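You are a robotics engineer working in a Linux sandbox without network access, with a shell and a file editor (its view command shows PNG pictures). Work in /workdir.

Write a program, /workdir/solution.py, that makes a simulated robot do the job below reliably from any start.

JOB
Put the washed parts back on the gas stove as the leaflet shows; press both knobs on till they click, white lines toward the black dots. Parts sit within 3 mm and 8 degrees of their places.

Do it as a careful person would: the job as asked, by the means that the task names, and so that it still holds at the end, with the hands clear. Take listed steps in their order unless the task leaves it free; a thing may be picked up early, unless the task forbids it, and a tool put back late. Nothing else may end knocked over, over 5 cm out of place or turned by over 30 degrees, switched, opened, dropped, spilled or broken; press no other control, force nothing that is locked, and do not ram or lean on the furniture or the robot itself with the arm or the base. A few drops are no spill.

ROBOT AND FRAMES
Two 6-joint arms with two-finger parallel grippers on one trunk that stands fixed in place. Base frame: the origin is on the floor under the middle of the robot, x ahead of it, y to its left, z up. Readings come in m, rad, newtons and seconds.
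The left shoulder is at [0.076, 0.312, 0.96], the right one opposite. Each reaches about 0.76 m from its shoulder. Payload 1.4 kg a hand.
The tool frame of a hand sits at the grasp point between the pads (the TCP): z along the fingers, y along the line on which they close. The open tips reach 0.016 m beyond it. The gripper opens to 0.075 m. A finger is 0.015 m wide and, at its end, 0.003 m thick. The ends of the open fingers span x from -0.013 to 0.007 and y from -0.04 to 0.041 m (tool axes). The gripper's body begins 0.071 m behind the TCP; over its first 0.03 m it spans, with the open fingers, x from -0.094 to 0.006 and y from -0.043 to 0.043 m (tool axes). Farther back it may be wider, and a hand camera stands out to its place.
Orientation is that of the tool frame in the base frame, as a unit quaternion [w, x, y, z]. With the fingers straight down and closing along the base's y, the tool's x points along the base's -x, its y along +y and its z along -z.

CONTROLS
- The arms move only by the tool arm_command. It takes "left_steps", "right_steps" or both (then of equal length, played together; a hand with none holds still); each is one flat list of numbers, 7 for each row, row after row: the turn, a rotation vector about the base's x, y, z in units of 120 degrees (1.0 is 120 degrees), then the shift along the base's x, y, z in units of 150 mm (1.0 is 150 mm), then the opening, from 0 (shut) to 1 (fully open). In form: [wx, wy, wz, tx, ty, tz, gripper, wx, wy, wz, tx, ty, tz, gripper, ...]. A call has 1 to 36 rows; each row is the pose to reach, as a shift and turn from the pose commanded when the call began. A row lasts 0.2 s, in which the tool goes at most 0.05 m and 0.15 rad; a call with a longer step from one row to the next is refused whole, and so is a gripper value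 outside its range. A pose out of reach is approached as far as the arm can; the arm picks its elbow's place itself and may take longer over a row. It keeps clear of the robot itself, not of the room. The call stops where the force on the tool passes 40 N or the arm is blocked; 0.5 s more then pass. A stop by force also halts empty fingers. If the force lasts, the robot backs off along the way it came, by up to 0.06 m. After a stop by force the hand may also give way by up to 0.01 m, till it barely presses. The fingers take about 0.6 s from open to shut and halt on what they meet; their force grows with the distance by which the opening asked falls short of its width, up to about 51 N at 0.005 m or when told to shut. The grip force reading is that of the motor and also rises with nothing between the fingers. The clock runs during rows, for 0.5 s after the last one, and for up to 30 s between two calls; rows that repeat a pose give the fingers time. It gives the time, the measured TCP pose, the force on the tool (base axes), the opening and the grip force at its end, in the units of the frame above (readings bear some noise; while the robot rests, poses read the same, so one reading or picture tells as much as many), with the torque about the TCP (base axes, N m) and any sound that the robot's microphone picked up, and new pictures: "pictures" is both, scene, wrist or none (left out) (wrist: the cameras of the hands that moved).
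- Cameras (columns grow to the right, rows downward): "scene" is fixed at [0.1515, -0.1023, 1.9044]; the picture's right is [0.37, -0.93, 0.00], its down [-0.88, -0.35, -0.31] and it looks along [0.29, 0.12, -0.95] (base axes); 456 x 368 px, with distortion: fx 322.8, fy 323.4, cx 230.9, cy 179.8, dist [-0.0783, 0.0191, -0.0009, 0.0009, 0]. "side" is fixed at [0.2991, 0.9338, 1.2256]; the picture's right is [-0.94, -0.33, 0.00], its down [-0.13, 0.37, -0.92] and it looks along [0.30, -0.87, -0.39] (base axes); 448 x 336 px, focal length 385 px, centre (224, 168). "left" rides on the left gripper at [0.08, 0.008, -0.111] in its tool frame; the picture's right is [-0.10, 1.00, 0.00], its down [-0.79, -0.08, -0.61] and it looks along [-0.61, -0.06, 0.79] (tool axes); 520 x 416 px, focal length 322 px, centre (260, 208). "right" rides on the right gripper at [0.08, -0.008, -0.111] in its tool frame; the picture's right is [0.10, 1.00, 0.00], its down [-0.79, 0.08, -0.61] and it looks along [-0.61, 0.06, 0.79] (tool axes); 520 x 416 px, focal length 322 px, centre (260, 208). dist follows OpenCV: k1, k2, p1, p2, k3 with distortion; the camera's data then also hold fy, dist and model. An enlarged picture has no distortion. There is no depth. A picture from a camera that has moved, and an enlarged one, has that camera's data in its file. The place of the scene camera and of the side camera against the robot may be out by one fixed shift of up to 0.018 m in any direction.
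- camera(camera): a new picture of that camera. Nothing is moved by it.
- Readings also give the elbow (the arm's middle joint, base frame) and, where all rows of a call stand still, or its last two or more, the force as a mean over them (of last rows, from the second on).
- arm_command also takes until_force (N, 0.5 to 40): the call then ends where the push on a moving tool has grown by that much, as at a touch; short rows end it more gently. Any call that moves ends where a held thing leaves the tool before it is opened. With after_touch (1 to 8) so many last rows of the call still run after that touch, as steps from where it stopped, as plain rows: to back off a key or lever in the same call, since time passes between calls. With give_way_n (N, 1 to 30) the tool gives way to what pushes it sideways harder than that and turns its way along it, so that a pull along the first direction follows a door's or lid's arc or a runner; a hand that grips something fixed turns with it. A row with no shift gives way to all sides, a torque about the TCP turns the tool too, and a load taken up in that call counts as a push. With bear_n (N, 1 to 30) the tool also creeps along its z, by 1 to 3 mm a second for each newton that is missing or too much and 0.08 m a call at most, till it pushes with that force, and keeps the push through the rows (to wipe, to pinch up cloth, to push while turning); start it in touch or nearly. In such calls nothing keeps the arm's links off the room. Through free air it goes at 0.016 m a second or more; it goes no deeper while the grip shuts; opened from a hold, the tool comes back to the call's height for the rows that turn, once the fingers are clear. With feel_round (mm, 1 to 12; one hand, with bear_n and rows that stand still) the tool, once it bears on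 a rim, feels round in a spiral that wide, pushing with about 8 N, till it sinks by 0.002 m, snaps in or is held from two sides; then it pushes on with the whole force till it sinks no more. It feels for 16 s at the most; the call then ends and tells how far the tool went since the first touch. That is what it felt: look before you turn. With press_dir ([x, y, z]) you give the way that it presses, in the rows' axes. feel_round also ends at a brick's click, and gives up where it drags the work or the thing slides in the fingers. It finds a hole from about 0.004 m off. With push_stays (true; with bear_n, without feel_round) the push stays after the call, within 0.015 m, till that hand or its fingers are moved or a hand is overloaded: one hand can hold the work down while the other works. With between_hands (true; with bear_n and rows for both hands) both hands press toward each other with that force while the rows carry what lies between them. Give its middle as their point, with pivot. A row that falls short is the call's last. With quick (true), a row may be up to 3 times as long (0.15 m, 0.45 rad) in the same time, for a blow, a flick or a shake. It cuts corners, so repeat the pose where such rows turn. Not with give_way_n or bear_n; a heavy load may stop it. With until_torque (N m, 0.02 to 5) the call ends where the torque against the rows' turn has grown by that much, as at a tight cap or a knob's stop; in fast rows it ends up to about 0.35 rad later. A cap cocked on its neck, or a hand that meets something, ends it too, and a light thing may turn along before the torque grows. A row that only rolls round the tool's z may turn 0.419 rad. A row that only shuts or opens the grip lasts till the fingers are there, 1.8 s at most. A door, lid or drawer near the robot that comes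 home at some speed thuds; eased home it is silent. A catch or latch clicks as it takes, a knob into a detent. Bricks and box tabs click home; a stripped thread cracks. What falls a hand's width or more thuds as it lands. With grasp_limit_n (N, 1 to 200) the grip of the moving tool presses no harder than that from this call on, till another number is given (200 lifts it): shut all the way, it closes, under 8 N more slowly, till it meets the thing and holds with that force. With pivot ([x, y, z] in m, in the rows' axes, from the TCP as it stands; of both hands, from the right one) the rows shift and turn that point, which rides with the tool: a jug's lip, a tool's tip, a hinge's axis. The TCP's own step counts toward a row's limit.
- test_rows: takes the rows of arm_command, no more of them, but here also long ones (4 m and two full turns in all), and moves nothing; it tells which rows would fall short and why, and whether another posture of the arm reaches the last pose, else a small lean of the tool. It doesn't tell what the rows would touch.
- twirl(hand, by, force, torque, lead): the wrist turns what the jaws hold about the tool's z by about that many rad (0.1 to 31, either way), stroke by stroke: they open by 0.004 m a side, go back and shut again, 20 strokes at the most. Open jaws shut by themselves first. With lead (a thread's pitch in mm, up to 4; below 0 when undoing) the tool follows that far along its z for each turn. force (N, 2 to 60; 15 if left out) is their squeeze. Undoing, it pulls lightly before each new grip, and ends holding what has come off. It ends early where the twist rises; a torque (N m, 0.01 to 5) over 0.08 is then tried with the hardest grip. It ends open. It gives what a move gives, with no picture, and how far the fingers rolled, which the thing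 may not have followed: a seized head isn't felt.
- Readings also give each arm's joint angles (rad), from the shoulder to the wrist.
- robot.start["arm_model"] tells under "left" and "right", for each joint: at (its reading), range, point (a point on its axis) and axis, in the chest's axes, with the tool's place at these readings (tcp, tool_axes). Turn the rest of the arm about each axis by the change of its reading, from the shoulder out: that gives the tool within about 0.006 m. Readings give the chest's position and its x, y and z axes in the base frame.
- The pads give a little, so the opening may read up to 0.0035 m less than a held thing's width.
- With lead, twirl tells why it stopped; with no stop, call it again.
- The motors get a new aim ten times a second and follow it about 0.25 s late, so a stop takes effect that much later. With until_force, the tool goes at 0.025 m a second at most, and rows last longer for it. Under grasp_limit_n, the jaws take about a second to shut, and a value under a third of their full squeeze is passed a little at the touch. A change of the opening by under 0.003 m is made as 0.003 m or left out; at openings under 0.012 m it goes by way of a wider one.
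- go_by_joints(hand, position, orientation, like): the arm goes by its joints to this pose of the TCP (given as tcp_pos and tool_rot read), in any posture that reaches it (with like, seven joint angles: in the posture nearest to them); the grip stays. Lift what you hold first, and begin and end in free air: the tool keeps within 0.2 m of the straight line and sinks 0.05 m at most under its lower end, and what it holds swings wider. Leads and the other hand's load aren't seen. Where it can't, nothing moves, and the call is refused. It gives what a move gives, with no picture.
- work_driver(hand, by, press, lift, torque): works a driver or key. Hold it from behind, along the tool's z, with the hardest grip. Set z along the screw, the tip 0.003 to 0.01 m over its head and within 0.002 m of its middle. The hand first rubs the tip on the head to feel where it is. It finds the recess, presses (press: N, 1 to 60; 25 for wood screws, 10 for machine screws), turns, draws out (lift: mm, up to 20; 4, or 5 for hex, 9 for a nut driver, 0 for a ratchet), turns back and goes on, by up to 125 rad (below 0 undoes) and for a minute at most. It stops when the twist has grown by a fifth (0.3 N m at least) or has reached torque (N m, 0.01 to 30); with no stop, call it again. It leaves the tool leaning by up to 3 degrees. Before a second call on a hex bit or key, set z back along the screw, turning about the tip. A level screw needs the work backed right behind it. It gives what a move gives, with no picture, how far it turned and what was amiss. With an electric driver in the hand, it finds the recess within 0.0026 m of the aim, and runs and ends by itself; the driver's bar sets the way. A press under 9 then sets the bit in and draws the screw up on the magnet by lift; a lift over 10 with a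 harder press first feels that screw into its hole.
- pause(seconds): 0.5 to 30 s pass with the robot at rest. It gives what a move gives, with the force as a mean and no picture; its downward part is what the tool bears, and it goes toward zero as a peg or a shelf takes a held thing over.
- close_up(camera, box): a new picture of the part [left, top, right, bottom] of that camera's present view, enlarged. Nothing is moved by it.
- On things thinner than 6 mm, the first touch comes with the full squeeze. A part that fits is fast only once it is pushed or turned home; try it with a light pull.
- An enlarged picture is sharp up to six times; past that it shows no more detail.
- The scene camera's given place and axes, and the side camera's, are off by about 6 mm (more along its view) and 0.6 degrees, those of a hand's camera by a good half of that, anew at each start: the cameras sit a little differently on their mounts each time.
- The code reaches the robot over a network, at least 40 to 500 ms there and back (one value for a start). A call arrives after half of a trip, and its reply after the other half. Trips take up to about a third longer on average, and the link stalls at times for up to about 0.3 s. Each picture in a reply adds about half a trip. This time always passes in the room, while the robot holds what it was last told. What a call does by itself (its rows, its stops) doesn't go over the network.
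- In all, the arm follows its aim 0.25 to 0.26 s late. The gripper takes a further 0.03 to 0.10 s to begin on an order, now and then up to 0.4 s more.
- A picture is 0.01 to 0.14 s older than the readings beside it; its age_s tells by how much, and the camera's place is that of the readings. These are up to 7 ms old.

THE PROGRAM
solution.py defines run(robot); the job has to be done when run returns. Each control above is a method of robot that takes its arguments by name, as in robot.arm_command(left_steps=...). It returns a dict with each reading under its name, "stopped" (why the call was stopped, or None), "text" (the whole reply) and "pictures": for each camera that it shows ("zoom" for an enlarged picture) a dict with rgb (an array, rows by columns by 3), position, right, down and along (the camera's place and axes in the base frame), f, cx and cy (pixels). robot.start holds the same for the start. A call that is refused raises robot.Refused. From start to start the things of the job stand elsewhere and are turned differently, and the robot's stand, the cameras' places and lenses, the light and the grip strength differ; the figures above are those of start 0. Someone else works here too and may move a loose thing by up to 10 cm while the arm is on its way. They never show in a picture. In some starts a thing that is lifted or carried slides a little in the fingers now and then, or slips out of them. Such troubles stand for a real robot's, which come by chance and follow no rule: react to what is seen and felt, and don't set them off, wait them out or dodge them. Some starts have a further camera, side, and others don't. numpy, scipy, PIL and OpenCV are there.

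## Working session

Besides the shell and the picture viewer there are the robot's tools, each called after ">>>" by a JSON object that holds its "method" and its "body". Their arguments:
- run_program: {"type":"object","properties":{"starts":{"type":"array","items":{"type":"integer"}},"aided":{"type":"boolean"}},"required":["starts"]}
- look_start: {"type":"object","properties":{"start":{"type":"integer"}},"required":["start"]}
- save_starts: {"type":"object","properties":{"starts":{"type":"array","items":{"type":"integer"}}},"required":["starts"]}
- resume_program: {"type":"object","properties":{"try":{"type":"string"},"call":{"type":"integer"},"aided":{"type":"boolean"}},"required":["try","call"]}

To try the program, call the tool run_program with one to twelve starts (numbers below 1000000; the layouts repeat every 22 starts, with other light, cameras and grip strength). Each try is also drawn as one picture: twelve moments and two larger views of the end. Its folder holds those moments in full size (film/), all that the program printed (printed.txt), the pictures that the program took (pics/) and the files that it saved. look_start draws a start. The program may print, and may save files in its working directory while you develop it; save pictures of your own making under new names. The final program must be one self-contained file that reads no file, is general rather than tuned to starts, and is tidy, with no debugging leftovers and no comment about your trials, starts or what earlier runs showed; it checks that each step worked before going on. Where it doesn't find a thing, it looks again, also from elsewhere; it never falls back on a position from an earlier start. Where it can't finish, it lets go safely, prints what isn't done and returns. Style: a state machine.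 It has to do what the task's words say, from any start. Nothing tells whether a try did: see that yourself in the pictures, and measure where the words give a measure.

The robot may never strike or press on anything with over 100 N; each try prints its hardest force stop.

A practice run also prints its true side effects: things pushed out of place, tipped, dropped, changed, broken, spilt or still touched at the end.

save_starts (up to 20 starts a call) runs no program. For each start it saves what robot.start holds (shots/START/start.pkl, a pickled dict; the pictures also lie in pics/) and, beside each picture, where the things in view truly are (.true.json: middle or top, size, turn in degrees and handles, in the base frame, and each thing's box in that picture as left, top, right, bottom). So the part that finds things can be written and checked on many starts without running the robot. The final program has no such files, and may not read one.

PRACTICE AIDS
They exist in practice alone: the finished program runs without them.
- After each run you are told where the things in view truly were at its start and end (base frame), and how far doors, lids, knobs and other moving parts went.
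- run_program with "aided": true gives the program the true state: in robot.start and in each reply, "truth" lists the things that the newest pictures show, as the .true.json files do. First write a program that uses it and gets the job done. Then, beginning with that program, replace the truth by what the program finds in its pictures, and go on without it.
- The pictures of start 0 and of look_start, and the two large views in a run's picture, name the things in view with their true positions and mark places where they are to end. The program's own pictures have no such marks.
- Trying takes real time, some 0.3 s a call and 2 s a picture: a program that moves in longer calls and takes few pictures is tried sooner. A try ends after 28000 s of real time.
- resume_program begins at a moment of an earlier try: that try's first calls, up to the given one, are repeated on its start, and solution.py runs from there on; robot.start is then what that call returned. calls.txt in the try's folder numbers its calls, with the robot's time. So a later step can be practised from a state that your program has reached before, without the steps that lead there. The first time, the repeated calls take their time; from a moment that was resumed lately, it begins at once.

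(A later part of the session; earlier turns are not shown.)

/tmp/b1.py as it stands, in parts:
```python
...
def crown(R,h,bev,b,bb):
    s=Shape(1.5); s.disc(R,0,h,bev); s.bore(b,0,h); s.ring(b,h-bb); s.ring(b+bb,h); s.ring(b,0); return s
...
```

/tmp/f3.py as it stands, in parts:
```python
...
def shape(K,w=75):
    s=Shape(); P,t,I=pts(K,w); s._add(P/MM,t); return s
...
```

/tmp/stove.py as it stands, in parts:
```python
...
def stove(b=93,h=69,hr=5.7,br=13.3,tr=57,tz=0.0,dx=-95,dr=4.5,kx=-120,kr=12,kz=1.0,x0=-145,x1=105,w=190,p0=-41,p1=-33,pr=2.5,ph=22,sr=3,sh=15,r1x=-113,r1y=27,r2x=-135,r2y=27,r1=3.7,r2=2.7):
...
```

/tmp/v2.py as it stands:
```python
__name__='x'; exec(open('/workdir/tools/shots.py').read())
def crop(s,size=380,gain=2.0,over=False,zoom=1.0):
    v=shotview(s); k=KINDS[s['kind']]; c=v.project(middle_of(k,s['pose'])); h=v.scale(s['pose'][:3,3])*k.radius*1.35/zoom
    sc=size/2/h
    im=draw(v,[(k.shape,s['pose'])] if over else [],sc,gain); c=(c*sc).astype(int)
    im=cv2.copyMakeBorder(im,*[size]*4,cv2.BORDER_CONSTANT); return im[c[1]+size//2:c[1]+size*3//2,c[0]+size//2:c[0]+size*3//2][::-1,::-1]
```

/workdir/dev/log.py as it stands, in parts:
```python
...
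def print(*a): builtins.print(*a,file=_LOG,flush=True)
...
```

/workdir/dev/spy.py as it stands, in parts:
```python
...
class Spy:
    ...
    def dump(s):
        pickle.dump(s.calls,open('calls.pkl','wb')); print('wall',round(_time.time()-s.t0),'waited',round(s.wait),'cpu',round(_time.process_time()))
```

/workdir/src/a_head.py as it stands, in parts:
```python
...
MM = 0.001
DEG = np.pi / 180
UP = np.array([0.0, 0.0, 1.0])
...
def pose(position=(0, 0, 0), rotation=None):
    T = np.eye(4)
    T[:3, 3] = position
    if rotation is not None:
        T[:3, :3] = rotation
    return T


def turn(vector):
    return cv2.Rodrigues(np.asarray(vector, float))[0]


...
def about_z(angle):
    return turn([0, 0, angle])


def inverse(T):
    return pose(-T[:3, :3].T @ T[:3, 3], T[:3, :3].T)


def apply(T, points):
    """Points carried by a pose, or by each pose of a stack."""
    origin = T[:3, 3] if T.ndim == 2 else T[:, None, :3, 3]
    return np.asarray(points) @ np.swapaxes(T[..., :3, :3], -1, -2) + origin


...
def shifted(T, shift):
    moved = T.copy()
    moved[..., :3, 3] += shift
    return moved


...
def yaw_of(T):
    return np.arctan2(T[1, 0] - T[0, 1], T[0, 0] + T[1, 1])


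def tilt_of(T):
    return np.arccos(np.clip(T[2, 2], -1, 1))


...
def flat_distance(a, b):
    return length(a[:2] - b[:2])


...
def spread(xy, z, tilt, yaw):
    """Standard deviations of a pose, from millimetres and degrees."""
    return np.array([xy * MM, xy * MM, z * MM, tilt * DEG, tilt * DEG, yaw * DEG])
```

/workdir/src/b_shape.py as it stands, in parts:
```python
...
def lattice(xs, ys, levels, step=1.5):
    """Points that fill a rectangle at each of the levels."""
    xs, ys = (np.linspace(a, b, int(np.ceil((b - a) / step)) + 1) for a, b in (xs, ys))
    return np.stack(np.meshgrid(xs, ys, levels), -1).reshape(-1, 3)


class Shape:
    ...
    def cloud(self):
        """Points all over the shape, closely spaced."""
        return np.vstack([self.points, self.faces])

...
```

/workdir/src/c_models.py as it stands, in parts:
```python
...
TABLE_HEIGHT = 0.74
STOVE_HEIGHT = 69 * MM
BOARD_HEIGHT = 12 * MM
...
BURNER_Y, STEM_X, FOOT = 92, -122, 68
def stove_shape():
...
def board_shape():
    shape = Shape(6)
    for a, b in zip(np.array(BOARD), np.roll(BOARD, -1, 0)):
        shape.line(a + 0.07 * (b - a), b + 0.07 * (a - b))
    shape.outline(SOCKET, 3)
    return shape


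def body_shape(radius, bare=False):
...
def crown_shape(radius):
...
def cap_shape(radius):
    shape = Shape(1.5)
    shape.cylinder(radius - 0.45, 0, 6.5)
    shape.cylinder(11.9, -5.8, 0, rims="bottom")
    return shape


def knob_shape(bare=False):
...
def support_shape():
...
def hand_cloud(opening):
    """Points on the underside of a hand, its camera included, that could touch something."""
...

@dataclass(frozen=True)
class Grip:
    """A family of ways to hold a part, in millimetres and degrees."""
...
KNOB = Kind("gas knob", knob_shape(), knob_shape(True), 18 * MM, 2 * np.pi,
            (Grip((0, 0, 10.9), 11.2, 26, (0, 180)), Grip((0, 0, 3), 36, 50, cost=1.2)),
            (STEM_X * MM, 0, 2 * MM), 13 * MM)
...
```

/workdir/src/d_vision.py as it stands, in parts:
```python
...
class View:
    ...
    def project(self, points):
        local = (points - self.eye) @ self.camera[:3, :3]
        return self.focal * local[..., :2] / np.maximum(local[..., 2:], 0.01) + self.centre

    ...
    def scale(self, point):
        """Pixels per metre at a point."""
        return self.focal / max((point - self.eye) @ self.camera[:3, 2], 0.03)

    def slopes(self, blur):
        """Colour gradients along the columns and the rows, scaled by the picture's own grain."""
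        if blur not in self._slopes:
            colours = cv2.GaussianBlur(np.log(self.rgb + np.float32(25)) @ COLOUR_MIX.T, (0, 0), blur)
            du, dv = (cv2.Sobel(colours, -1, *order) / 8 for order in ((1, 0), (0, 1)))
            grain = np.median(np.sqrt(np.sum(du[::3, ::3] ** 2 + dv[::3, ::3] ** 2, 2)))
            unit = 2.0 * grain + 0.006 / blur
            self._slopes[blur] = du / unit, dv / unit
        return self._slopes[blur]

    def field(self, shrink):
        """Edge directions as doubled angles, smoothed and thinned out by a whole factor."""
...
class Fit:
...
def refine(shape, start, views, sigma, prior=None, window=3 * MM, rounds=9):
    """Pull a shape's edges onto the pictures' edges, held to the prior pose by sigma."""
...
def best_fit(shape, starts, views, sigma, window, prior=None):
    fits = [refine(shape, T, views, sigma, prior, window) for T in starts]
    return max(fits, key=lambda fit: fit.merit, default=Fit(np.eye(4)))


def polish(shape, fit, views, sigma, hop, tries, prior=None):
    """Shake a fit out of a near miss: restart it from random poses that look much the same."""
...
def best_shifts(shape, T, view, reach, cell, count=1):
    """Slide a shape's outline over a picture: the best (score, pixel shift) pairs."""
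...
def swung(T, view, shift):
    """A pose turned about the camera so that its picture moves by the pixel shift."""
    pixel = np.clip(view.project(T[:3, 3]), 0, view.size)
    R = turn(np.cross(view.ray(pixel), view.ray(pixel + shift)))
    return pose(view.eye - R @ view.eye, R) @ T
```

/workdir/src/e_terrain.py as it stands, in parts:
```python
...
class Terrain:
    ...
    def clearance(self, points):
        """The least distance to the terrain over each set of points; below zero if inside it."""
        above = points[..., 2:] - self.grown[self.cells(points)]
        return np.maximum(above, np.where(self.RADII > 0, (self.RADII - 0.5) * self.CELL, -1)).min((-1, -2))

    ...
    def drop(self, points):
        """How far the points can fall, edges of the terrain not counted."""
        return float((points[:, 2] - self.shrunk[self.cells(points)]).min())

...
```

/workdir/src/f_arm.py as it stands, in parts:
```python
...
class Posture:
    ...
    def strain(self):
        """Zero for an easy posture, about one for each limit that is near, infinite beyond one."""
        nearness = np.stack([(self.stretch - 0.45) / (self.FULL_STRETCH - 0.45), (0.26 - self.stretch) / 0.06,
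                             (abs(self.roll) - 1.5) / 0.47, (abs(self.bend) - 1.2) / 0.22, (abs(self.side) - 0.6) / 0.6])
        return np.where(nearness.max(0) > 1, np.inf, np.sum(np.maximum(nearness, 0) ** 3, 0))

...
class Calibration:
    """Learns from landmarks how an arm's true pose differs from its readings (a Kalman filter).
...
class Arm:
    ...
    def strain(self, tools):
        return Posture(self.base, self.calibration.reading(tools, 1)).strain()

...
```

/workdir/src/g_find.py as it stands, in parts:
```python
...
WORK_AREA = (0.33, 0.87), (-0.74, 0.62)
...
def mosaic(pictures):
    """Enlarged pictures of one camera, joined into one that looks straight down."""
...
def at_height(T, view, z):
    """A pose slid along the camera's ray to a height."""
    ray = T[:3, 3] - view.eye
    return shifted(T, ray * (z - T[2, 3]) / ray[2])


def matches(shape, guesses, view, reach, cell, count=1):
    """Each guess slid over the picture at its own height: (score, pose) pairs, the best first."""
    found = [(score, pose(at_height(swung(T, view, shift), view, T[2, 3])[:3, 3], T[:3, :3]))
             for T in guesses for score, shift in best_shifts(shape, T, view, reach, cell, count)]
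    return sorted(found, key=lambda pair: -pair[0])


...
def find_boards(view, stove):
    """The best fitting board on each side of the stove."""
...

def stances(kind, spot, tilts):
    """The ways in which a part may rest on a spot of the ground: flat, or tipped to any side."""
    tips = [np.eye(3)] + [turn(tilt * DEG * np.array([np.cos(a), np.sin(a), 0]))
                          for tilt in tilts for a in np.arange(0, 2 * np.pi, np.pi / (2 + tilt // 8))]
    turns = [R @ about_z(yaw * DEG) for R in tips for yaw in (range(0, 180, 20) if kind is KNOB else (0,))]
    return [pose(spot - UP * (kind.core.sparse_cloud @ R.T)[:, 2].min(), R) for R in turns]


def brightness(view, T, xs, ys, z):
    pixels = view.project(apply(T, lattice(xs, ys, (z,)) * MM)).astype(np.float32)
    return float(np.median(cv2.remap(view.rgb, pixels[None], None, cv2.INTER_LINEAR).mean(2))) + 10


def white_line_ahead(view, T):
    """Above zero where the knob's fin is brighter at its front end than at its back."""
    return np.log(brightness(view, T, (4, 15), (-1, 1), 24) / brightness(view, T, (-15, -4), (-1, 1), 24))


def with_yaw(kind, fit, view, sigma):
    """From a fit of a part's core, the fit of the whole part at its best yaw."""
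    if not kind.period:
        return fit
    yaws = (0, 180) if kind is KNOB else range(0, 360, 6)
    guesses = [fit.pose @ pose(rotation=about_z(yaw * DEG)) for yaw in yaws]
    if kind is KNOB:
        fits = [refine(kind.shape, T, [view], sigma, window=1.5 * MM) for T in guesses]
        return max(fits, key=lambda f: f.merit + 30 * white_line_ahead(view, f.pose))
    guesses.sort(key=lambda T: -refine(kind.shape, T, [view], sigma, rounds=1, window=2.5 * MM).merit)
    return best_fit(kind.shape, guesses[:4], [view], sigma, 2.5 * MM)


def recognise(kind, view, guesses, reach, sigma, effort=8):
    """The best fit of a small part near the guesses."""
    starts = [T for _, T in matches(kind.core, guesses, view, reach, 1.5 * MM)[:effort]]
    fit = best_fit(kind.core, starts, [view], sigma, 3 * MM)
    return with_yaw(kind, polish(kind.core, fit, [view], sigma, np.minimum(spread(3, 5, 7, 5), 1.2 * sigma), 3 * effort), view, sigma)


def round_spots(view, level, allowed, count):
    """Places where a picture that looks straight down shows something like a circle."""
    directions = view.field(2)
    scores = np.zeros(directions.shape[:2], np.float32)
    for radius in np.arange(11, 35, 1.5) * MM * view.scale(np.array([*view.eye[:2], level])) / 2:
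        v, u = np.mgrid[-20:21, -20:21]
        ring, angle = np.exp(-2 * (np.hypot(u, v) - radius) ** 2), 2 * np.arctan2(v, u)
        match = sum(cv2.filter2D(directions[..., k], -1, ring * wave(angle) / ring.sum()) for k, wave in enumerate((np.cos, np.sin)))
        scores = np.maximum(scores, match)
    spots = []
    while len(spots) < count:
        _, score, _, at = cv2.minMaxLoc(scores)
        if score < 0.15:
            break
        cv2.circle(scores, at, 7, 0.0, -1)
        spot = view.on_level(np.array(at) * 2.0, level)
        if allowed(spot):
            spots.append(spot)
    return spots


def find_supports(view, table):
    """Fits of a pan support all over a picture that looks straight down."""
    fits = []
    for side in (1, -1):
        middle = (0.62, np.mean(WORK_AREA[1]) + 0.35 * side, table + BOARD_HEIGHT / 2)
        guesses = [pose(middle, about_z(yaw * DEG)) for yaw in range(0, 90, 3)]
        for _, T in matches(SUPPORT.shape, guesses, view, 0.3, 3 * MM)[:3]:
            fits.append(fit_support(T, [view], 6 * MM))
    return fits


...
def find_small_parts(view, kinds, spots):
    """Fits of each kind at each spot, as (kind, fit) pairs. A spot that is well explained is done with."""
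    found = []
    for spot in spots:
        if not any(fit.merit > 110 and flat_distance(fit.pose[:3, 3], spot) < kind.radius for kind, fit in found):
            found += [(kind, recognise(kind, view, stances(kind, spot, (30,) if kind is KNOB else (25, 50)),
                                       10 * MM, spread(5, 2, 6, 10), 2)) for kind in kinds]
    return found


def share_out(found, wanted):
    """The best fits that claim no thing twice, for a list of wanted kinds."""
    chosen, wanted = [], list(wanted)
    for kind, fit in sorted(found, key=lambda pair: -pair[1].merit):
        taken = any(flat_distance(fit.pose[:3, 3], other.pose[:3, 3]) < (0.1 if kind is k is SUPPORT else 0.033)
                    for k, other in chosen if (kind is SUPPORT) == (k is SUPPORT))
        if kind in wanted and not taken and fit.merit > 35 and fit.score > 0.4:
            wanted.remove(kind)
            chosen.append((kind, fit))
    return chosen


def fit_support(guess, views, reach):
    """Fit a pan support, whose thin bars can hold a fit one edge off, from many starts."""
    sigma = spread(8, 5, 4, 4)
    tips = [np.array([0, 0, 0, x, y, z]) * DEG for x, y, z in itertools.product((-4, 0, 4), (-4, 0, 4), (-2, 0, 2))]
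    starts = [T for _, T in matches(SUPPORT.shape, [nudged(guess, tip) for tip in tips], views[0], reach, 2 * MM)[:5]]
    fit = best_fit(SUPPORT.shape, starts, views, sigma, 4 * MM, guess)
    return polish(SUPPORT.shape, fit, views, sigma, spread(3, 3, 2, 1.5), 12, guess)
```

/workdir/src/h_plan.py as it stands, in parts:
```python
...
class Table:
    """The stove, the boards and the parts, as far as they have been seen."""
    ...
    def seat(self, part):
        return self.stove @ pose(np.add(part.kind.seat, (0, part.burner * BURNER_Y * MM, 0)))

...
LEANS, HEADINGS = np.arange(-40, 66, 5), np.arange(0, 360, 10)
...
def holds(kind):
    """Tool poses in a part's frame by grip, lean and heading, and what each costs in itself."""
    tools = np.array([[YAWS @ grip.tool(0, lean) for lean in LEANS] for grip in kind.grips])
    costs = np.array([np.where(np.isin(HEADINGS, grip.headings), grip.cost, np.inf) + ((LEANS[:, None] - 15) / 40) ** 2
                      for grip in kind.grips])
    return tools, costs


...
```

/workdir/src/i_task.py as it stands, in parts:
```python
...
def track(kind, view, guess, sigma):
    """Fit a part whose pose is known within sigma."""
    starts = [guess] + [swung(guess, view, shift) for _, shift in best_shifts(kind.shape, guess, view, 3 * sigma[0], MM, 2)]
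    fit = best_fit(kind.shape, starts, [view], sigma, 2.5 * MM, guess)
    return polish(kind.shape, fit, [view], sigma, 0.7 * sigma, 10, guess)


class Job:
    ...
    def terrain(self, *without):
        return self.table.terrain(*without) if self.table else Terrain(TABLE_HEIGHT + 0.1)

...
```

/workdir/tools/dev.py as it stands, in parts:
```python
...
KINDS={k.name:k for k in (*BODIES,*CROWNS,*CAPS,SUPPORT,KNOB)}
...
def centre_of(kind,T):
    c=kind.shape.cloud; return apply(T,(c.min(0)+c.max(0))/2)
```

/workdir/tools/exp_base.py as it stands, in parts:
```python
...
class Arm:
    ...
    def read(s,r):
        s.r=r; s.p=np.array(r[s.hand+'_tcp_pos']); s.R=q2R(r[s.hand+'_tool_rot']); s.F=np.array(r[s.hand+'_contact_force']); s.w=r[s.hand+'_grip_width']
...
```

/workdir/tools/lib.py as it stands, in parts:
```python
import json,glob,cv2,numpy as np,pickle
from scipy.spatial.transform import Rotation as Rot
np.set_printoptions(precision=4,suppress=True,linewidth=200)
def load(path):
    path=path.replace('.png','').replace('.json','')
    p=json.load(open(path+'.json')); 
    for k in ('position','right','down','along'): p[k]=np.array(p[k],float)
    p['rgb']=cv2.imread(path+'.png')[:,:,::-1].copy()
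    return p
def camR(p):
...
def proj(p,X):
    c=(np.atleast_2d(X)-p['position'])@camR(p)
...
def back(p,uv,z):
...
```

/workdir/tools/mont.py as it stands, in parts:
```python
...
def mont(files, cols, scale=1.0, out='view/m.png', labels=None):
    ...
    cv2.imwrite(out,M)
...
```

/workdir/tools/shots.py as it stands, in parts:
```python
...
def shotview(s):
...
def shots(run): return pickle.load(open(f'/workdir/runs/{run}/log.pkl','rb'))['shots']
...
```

```bash
cd /workdir && cat > /tmp/lay.py <<'E'
exec(open('/workdir/tools/dev.py').read())
from truth import things
P=pickle.load(open('/tmp/poses1.pkl','rb'))
class FA(Arm):
    def __init__(s,name):
        s.name=name; s.sign=1 if name=='left' else -1; s.base=np.array((0.06,0.3*s.sign,0.96)); s.calibration=Calibration(s.base); s.calibration.errors[:]=0
arms=[FA('left'),FA('right')]
def short(k): return k.name[0]+k.name.split()[-1][:3]
def layout(st):
    f=f'/tmp/lay{st}.pkl'
    if not os.path.exists(f):
        L=pickle.load(open(f'runs/011_start{st}/log.pkl','rb')); v=mosaic(L['tiles']); S=L['stove']; off=L['off'].copy(); off[2]=S[2,3]-0.81
        pickle.dump((shifted(S,-off),[shifted(b.pose,-off) for b in find_boards(v,S)],off),open(f,'wb'))
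    S,B,off=pickle.load(open(f,'rb')); tb=Table(S,B); g=tb.ground()
    for (s,i),(name,T,score,c,ground,t) in P.items():
        if s!=st: continue
        k=KINDS[name]; T=shifted(T,c-centre_of(k,T)-off); T=shifted(T,-UP*np.clip(g.drop(apply(T,k.shape.cloud)),-0.004,0.004))
        cand=[p for p in tb.parts if p.kind is k]
        p=cand[0] if len(cand)==1 or T[1,3]>tb.stove[1,3] else cand[1]
        p.pose=T
    return tb
E
cat > /tmp/e1.py <<'E'
exec(open('/tmp/lay.py').read())
for st,pi in((2,7),(5,9),(13,6),(13,7)):
    tb=layout(st)
    for p in tb.parts[:pi]: p.seated=True; p.pose=tb.seat(p)
    p=tb.parts[pi]; print(st,p.name,p.pose[:3,3].round(3),'up',p.pose[:3,2].round(2),'yaw',round(yaw_of(p.pose)/DEG),[ (short(q.kind),q.pose[:2,3].round(2).tolist()) for q in tb.parts[pi+1:]])
    ter=tb.terrain(p); tools,own=holds(p.kind)
    for a in arms:
      for gi,g in enumerate(p.kind.grips):
        W=(p.pose@tools[gi]).reshape(-1,4,4); s=a.strain(W); ok=np.isfinite(s)&np.isfinite(own[gi].ravel())
        idx=np.flatnonzero(ok)
        if not len(idx): continue
        room=ter.clearance(apply(W[ok],hand_cloud(round(g.opening)))); s2=a.strain(shifted(W[ok],(p.kind.entry+0.012)*UP))
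        for j in np.argsort(-room)[:5]:
            i=idx[j]; pts=apply(W[i],hand_cloud(round(g.opening))); c=ter.clearance(pts[:,None]); 
            print('  ',a.name,gi,'lean',LEANS[i//36],'head',HEADINGS[i%36],'strain %.1f/%.1f room %.1f'%(s[i],s2[j],room[j]*1000),(hand_cloud(round(g.opening))[np.argmin(c)]*1000).round())
E
python /tmp/e1.py
```

```text
2 pan support of the right burner [ 0.724 -0.513  0.749] up [ 0.06 -0.01  1.  ] yaw 119 [('gkno', [0.54, 0.13]), ('gkno', [0.51, -0.59])]
5 gas knob of the right burner [ 0.695 -0.341  0.751] up [0.07 0.55 0.83] yaw 79 []
   right 1 lean 65 head 330 strain 0.5/0.5 room -1.6 [-51.  42. -31.]
   right 1 lean 60 head 330 strain 0.9/1.0 room -11.5 [-44.  39. -24.]
   right 1 lean 65 head 320 strain 0.0/0.0 room -21.4 [-38.  37. -17.]
   right 1 lean 60 head 320 strain 0.1/0.1 room -22.7 [-38.  37. -17.]
   right 1 lean 65 head 310 strain 0.0/0.0 room -24.6 [-38.  37. -17.]
13 pan support of the left burner [0.72  0.348 0.749] up [0.06 0.06 1.  ] yaw -41 [('psup', [0.74, -0.38]), ('gkno', [0.53, 0.29]), ('gkno', [0.48, -0.41])]
   left 0 lean 60 head 0 strain 0.6/0.7 room 23.2 [  98.   20. -100.]
   left 0 lean 65 head 0 strain 0.4/0.4 room 11.5 [  98.   20. -100.]
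   left 0 lean 55 head 90 strain 0.7/0.8 room -16.3 [  98.  -20. -100.]
   left 0 lean 60 head 90 strain 0.3/0.4 room -28.4 [  98.  -20. -100.]
   left 0 lean 65 head 90 strain 0.2/0.2 room -40.4 [  98.  -20. -100.]
13 pan support of the right burner [ 0.743 -0.378  0.749] up [ 0.06 -0.05  1.  ] yaw -42 [('gkno', [0.53, 0.29]), ('gkno', [0.48, -0.41])]
   right 0 lean 55 head 0 strain 0.6/0.7 room 29.6 [  98.  -20. -100.]
   right 0 lean 60 head 0 strain 0.2/0.3 room 23.0 [  98.  -20. -100.]
   right 0 lean 65 head 0 strain 0.1/0.1 room 13.6 [  98.   20. -100.]
```

```bash
cd /workdir && tail -n 3 runs/014_start{0,4,10,14}/printed.txt; python - <<'E'
import pickle,collections,numpy as np
C=pickle.load(open('/workdir/runs/014_start10/calls.pkl','rb'))
D=collections.defaultdict(list); t=0
for c in C:
    dt=c['reply'].get('t',t)-t; t=c['reply'].get('t',t)
    n=c['name']+(' pic' if c['kw'].get('pictures') else '')
    if c['name']=='arm_command':
        k=[v for k,v in c['kw'].items() if 'steps' in k][0]; n+=' long' if len(k)>35 else ' short'
    D[n].append((c['wall'],dt))
for n,l in D.items(): l=np.array(l); print(n,len(l),'wall',l[:,0].sum().round(),l[:,0].mean().round(1),'robot',l[:,1].sum().round())
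print([ (c['name'],list(c['reply'].keys())[:6]) for c in C if c['name']=='close_up'][:1])
E
grep -n -B12 -A6 "left the tool" runs/014_start0/log.txt | cut -c1-150 | head -60
```

```text
==> runs/014_start0/printed.txt <==
seated XXXXX..... tries [1, 1, 1, 1, 2, 4, 0, 0, 0, 0]

==> runs/014_start4/printed.txt <==
seated XXXXXXXXXX tries [2, 1, 1, 2, 2, 1, 1, 1, 1, 2]

==> runs/014_start10/printed.txt <==
seated XXXXXXXXXX tries [1, 2, 1, 1, 1, 2, 1, 1, 1, 2]

==> runs/014_start14/printed.txt <==
seated XXXXXXXXXX tries [2, 1, 1, 2, 3, 1, 1, 1, 2, 1]
arm_command long 45 wall 328.0 7.3 robot 259.0
close_up 95 wall 134.0 1.4 robot 0.0
arm_command pic long 19 wall 235.0 12.4 robot 119.0
arm_command short 238 wall 784.0 3.3 robot 311.0
arm_command pic short 15 wall 55.0 3.7 robot 22.0
[('close_up', ['stopped', 'text', '3.00 times; it has an f, cx and cy of its own'])]
178-  #195 placed s0.56 m51 [0.6 0.4 1.3 0.4 -1.1 -0.0] tilt1
179-  #195 wide
180-#195 choose
181-== small burner cap of the right burner right t313
182-#196 look
183-  #198 look s0.79 m81 [2.2 -3.0 -2.5 -2.6 -1.7 -10.8] tilt1
184-  #198 drop -2.2
185-#198 approach g0 lean40 w74.7 F[-8 2 0]
186-  #200 approach s0.65 m55 [1.0 -0.9 1.5 -0.5 -0.2 0.0] tilt1
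187-#200 grasp
188-#207 carry g0 lean40 w41.7 F[-1 -0 -3]
189-  #208 in hand s0.58 m42 [0.0 0.3 1.0 -0.3 -0.6 0.0] tilt2
190:  ! 209 ['stopped in row 15 (right hand): the held thing left the tool; the commanded pose is now the measured one']
191:Trouble: stopped in row 15 (right hand): the held thing left the tool; the commanded pose is now the measured one
192-#209 recover
193-#210 survey
194-  #222 found pan support of the left burner s0.64 m596 [106.1 411.0 -61.6 -1.6 5.2 48.4]
195-  #222 found gas knob of the left burner s0.59 m91 [-59.2 349.0 -55.7 -1.4 1.1 -124.1]
196-  #222 found small burner cap of the right burner s0.80 m78 [1.0 -90.4 11.6 4.6 -24.6 -8.1]
197-  #222 found pan support of the right burner s0.72 m845 [92.5 -368.0 -61.4 3.0 3.3 17.8]
```

```bash
cd /workdir && rm -f view/m.png; cat > /tmp/p3.py <<'E'
exec(open('/tmp/v2.py').read())
ims=[]
for r in('014_start4','014_start10','014_start14'):
    SS=shots(r); last={}
    for i,s in enumerate(SS):
        if s['what']=='placed' and s['part']>7: last[s['part']]=i
    for pi,i in last.items():
        s=SS[i]; s['pose']=track(KNOB,shotview(s),s['pose'],spread(2,3,3,3)).pose; ims.append(crop(s,500,2.4,True,0.95))
mont(ims,3)
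E
python /tmp/p3.py
```

```text
(no output)
```

View /workdir/view/m.png

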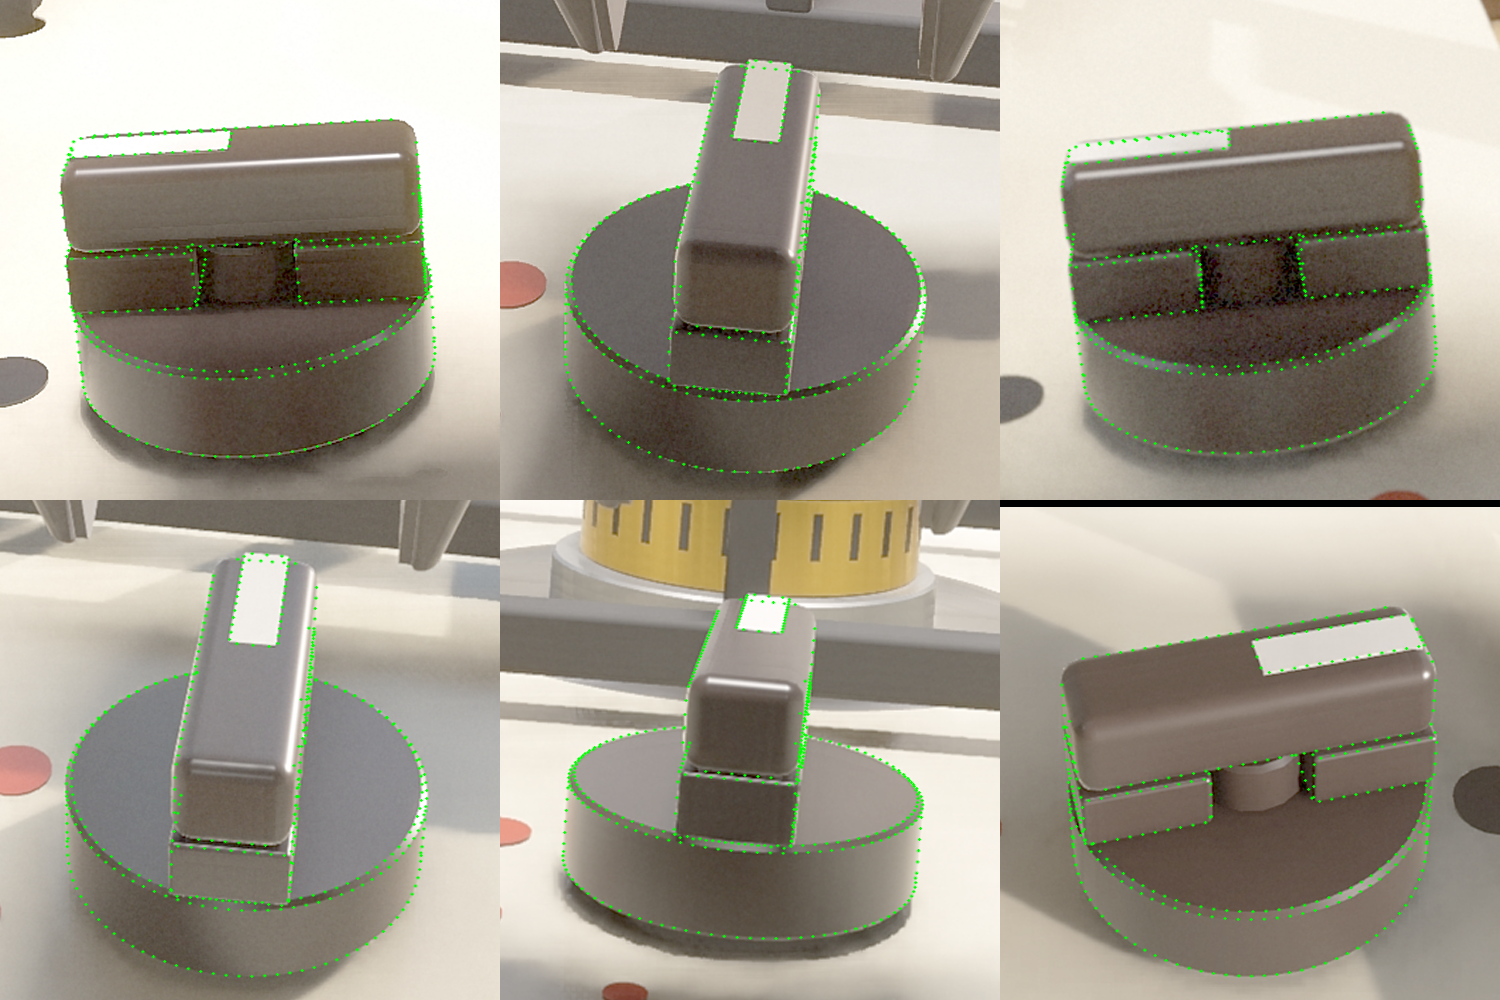

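```bash
cd /workdir && cp -r src /tmp/src_v2 && python - <<'E'
s=open('src/c_models.py').read()
a=s.index('@dataclass(frozen=True)\nclass Grip')
s=s[:a]+'''def either_way(*twists):
    return tuple((sign * roll, sign * skew) for roll, skew in twists for sign in (1, -1))


@dataclass(frozen=True)
class Grip:
    """A family of ways to hold a part, in millimetres and degrees."""
    spot: tuple                 # where the fingers go, with x along the hand's heading
    width: float
    opening: float
    headings: tuple = tuple(range(0, 360, 10))
    cost: float = 0.0
    twists: tuple = ()          # rolls and skews of the open hand that the part follows as the jaws shut
    by_tips: bool = True        # the lowest corner of the tips goes to the spot, else the pads' middle
    from_below: bool = False    # for a part that lies overturned; the spot is overturned with it

    def tool(self, heading, lean, twist=(0, 0)):
        """The tool's pose in the part's frame."""
        R = turn([0, -lean * DEG, 0]) @ np.diag([-1.0, 1.0, -1.0])
        point = np.zeros(3)
        if self.by_tips:
            point = R @ (np.clip(0.17 * lean, -8, 7), 0, 16)
            point[2] = min((R @ (x, 0, 16))[2] for x in (-8, 7))
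        side = about_z(heading * DEG) @ turn([np.pi * self.from_below, 0, 0])
        return pose(rotation=side) @ pose(np.array(self.spot) * MM, turn([twist[0] * DEG, 0, twist[1] * DEG])) @ pose(-point * MM, R)


@dataclass(frozen=True, eq=False)
class Kind:
    name: str
    shape: Shape
    core: Shape                 # the shape without what tells its yaw
    radius: float
    period: float               # the turn after which it looks the same; 0 if it is round
    grips: tuple
    seat: tuple                 # its place against its burner's middle
    entry: float                # how far above its place it first touches

    @cached_property
    def middle(self):
        return UP * (self.shape.cloud[:, 2].min() + self.shape.cloud[:, 2].max()) / 2


def body_kind(size, radius):
    past_tab = tuple((end + turned) % 360 for end in (0, 180) for turned in range(-40, 41, 10))
    grips = (Grip((0, 0, 10.4), 25, 40, twists=either_way((15, 0))),
             Grip((0, 0, 2), 2 * radius, min(75, 2 * radius + 14), past_tab, 1.0),
             Grip((0, 0, -10), 2 * radius, min(75, 2 * radius + 14), past_tab, from_below=True),
             Grip((0, 0, 4), 24.6, 40, from_below=True))
    return Kind(f"{size} burner body", body_shape(radius), body_shape(radius, True), (radius + 17) * MM, 2 * np.pi,
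                grips, (0, 0, 0), 21 * MM)


def crown_kind(size, radius):
    shape = crown_shape(radius)
    grips = (Grip((0, 0, 3), 2 * radius, min(75, 2 * radius + 18)),
             Grip((0, 0, 7), 2 * radius, 2 * radius + 10, cost=0.6, twists=either_way((8, 0))),
             Grip((0, 0, -13), 2 * radius, 2 * radius + 12, from_below=True))
    return Kind(f"{size} burner crown", shape, shape, radius * MM, 0, grips, (0, 0, 9 * MM), 9 * MM)


def cap_kind(size, radius):
    shape = cap_shape(radius)
    grips = (Grip((0, 0, -2.5), 2 * radius - 1, min(75, 2 * radius + 18)),
             Grip((0, 0, -0.5), 2 * radius - 1, 2 * radius + 10, cost=0.6),
             Grip((0, 0, -6.5), 2 * radius - 1, 2 * radius + 12, from_below=True))
    return Kind(f"{size} burner cap", shape, shape, radius * MM, 0, grips, (0, 0, 25 * MM), 6 * MM)


BODIES = body_kind("large", 33), body_kind("small", 25)
CROWNS = crown_kind("large", 29), crown_kind("small", 21)
CAPS = cap_kind("large", 30), cap_kind("small", 22)
SUPPORT = Kind("pan support", support_shape(), support_shape(), 100 * MM, np.pi / 2,
               (Grip((-64, 0, 51), 6.5, 30, (0, 90, 180, 270), twists=either_way((0, 10), (0, 20), (0, 30)), by_tips=False),),
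               (0, 0, -7.8 * MM), 8 * MM)
KNOB = Kind("gas knob", knob_shape(), knob_shape(True), 18 * MM, 2 * np.pi,
            (Grip((0, 0, 10.9), 11.2, 26, (0, 180), twists=either_way((0, 15), (0, 30), (15, 0), (30, 0))),
             Grip((0, 0, 11.5), 35, 48, (90, 270), 0.3, either_way((0, 12), (12, 0))),
             Grip((0, 0, 3), 36, 50, cost=1.2),
             Grip((0, 0, 4.5), 36, 44, cost=2.0),
             Grip((0, 0, -11), 36, 48, from_below=True)),
            (STEM_X * MM, 0, 2 * MM), 13 * MM)
LEAFLET = BODIES, CROWNS, CAPS, (SUPPORT, SUPPORT), (KNOB, KNOB)    # each step: left burner, right burner
STOVE, BOARD_EDGES = stove_shape(), board_shape()

'''
s=s.replace("STOVE_HEIGHT = 69 * MM","STOVE_HEIGHT = 69.5 * MM")
open('src/c_models.py','w').write(s)

s=open('src/d_vision.py').read()
s=s.replace('''    def slopes(self, blur):''','''    def colours(self, points):
        """The logarithm of the picture's colour at each point."""
        pixels = self.project(points).astype(np.float32)
        return np.log(cv2.remap(self.rgb, pixels[None], None, cv2.INTER_LINEAR)[0] + 25.0)

    def slopes(self, blur):''')
open('src/d_vision.py','w').write(s)

s=open('src/g_find.py').read()
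s=s.replace('''def matches(shape, guesses, view, reach, cell, count=1):
    """Each guess slid over the picture at its own height: (score, pose) pairs, the best first."""
    found = [(score, pose(at_height(swung(T, view, shift), view, T[2, 3])[:3, 3], T[:3, :3]))
             for T in guesses for score, shift in best_shifts(shape, T, view, reach, cell, count)]''','''def matches(shape, guesses, view, reach, cell):
    """Each guess slid across the picture to where it fits best: (score, pose) pairs, the best first."""
    found = [(score, shifted(T, view.camera[:3, :2] @ shift / view.scale(T[:3, 3])))
             for T in guesses for score, shift in best_shifts(shape, T, view, reach, cell)]''')
a=s.index('def stances'); b=s.index('def with_yaw')
s=s[:a]+'''def stances(kind, spot, tilts):
    """The ways in which a part may rest on a spot of the ground, tipped to any side by the tilts."""
    tips = [turn(tilt * DEG * np.array([np.cos(a), np.sin(a), 0])) for tilt in tilts
            for a in np.linspace(0, 2 * np.pi, int(1 + 22 * np.sin(tilt * DEG)), endpoint=False)]
    turns = [R @ about_z(yaw * DEG) for R in tips for yaw in (range(0, 180, 20) if kind is KNOB else (0,))]
    return [pose(spot - np.r_[(R @ kind.middle)[:2], (kind.core.sparse_cloud @ R.T)[:, 2].min()], R) for R in turns]


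def white_line_ahead(view, T):
    """Above zero where the knob's fin is brighter at its front end than at its back."""
    ahead, behind = (np.median(view.colours(apply(T, lattice(xs, (-1, 1), (24,)) * MM))) for xs in ((4, 15), (-15, -4)))
    return ahead - behind


def slots_high(kind, view, T):
    """Above zero where the dark slots in a crown's wall lie nearer to its top than to its bottom."""
    eye = apply(inverse(T), view.eye)
    angles = np.arctan2(eye[1], eye[0]) + np.linspace(-0.8, 0.8, 160)
    stripes = []
    for z in (12.3 * MM, 3.7 * MM):
        shades = view.colours(apply(T, np.c_[kind.radius * np.cos(angles), kind.radius * np.sin(angles), z + 0 * angles]))[:, :1]
        stripes.append(np.mean(abs(shades - cv2.blur(shades, (1, 31)))))
    return np.log(stripes[0] / stripes[1])


def colour_fits(kind, view, T):
    """Whether the picture shows brass if, and only if, the part is a crown."""
    a = np.arange(24) * np.pi / 12
    radius = 0.8 * kind.core.cloud[:, 0].max()
    red, _, blue = np.median(view.colours(apply(T, np.c_[radius * np.cos(a), radius * np.sin(a), 5 * MM + 0 * a])), 0)
    glare = blue > 5.3
    return red - blue > 0.6 or glare if kind in CROWNS else red - blue < 0.6


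def right_way_up(kind, fit, view, sigma):
    """A fit of a disc, turned over if it looks more like that."""
    over = refine(kind.shape, fit.pose @ pose(UP * (16 if kind in CROWNS else 6.5) * MM, turn([np.pi, 0, 0])), [view], sigma, window=1.5 * MM)
    upper, lower = sorted((fit, over), key=lambda f: tilt_of(f.pose))
    return lower if (slots_high(kind, view, upper.pose) < -0.3 if kind in CROWNS else lower.merit > upper.merit + 5) else upper


'''+s[b:]
a=s.index('def recognise'); b=s.index('def round_spots')
s=s[:a]+'''def recognise(kind, view, guesses, reach, sigma, effort=8):
    """The best fit of a small part near the guesses, marked down if its colour is wrong."""
    starts = [T for _, T in matches(kind.core, guesses, view, reach, 1.5 * MM)[:effort]]
    fit = best_fit(kind.core, starts, [view], sigma, 3 * MM)
    fit = with_yaw(kind, polish(kind.core, fit, [view], sigma, np.minimum(spread(3, 5, 7, 5), 1.2 * sigma), 3 * effort), view, sigma)
    return fit if colour_fits(kind, view, fit.pose) else Fit(fit.pose, fit.score / 2, fit.merit / 3)


def track(kind, view, guess, sigma):
    """Fit a part whose pose is known within sigma."""
    starts = [guess] + [swung(guess, view, shift) for _, shift in best_shifts(kind.shape, guess, view, 3 * sigma[0], MM, 2)]
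    fit = best_fit(kind.shape, starts, [view], sigma, 2.5 * MM, guess)
    return polish(kind.shape, fit, [view], sigma, 0.7 * sigma, 10, guess)


def peaks(scores, least, gap):
    """The pixels of a map's peaks, the highest first."""
    while True:
        _, score, _, at = cv2.minMaxLoc(scores)
        if score < least:
            return
        cv2.circle(scores, at, gap, 0.0, -1)
        yield np.array(at, float)


'''+s[b:]
a=s.index('def round_spots'); b=s.index('def find_supports')
s=s[:a]+'''def round_spots(view, level):
    """Pixels at which a picture that looks straight down shows something like a circle."""
    directions = view.field(2)
    scores = np.zeros(directions.shape[:2], np.float32)
    for radius in np.arange(11, 35, 1.5) * MM * view.scale(np.array([*view.eye[:2], level])) / 2:
        v, u = np.mgrid[-20:21, -20:21]
        ring, angle = np.exp(-2 * (np.hypot(u, v) - radius) ** 2), 2 * np.arctan2(v, u)
        match = sum(cv2.filter2D(directions[..., k], -1, ring * wave(angle) / ring.sum()) for k, wave in enumerate((np.cos, np.sin)))
        scores = np.maximum(scores, match)
    return [2 * pixel for pixel in peaks(scores, 0.15, 7)]


def changed_spots(view, before, explained):
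    """Pixels at which a picture differs most from an earlier one, other than round the explained points."""
    change = cv2.GaussianBlur(np.log(view.rgb + 25) - np.log(before.rgb + 25), (0, 0), 1.5)
    change = abs(change - np.median(change, (0, 1))).max(2)
    for pixel in view.project(explained):
        cv2.circle(change, tuple(np.rint(pixel).astype(int).tolist()), 7, 0.0, -1)
    return list(peaks(cv2.GaussianBlur(change, (0, 0), 8), 0.15, 35))


'''+s[b:]
s=s.replace("stances(kind, spot, (30,) if kind is KNOB else (25, 50))","stances(kind, spot, (0, 30) if kind is KNOB else (0, 25, 50))")
a=s.index('def share_out'); b=s.index('def fit_support')
s=s[:a]+'''def claim_one_thing(kind, T, other, other_pose):
    """Whether two parts at these poses would be the same thing in a picture from above."""
    return (kind is SUPPORT) == (other is SUPPORT) and flat_distance(T[:3, 3], other_pose[:3, 3]) < (0.1 if kind is SUPPORT else 0.033)


def share_out(found, wanted):
    """The best fits that claim no thing twice, for a list of wanted kinds."""
    chosen, wanted = [], list(wanted)
    for kind, fit in sorted(found, key=lambda pair: -pair[1].merit):
        taken = any(claim_one_thing(kind, fit.pose, other, its.pose) for other, its in chosen)
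        if kind in wanted and not taken and fit.merit > 35 and fit.score > 0.4:
            wanted.remove(kind)
            chosen.append((kind, fit))
    return chosen


'''+s[b:]
s=s.replace('''def find_supports(view, table):
    """Fits of a pan support all over a picture that looks straight down."""
    fits = []
    for side in (1, -1):
        middle = (0.62, np.mean(WORK_AREA[1]) + 0.35 * side, table + BOARD_HEIGHT / 2)
        guesses = [pose(middle, about_z(yaw * DEG)) for yaw in range(0, 90, 3)]
        for _, T in matches(SUPPORT.shape, guesses, view, 0.3, 3 * MM)[:3]:
            fits.append(fit_support(T, [view], 6 * MM))
    return fits
''','''def find_supports(view, spots, reach):
    """Fits of a pan support round the spots, in a picture that looks straight down."""
    fits = []
    for spot in spots:
        guesses = [pose(spot, about_z(yaw * DEG)) for yaw in range(0, 90, 3)]
        fits += [(SUPPORT, fit_support(T, [view], 6 * MM)) for _, T in matches(SUPPORT.shape, guesses, view, reach, 3 * MM)[:3]]
    return fits
''')
open('src/g_find.py','w').write(s)
E
ls runs/014_start0/pics | sed -n '1,14p;200,260p' | tr '\n' ' '; grep -n "survey" runs/014_start0/log.txt; cat runs/014_start0/pics/002_zoom.json
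```

```text
000_left.json 000_left.png 000_right.json 000_right.png 000_scene.json 000_scene.png 000_side.json 000_side.png 004_zoom.json 004_zoom.png 005_zoom.json 005_zoom.png 006_zoom.json 006_zoom.png 273_zoom.png 275_zoom.json 275_zoom.png 277_zoom.json 277_zoom.png 278_zoom.json 278_zoom.png 279_zoom.json 279_zoom.png 280_zoom.json 280_zoom.png 281_zoom.json 281_zoom.png 282_zoom.json 282_zoom.png 283_zoom.json 283_zoom.png 284_zoom.json 284_zoom.png 285_zoom.json 285_zoom.png 286_zoom.json 286_zoom.png 287_zoom.json 287_zoom.png 290_zoom.json 290_zoom.png 292_zoom.json 292_zoom.png 300_zoom.json 300_zoom.png 2:#0 survey
193:#210 survey
206:#226 survey
219:#242 surveycat: runs/014_start0/pics/002_zoom.json: No such file or directory
```

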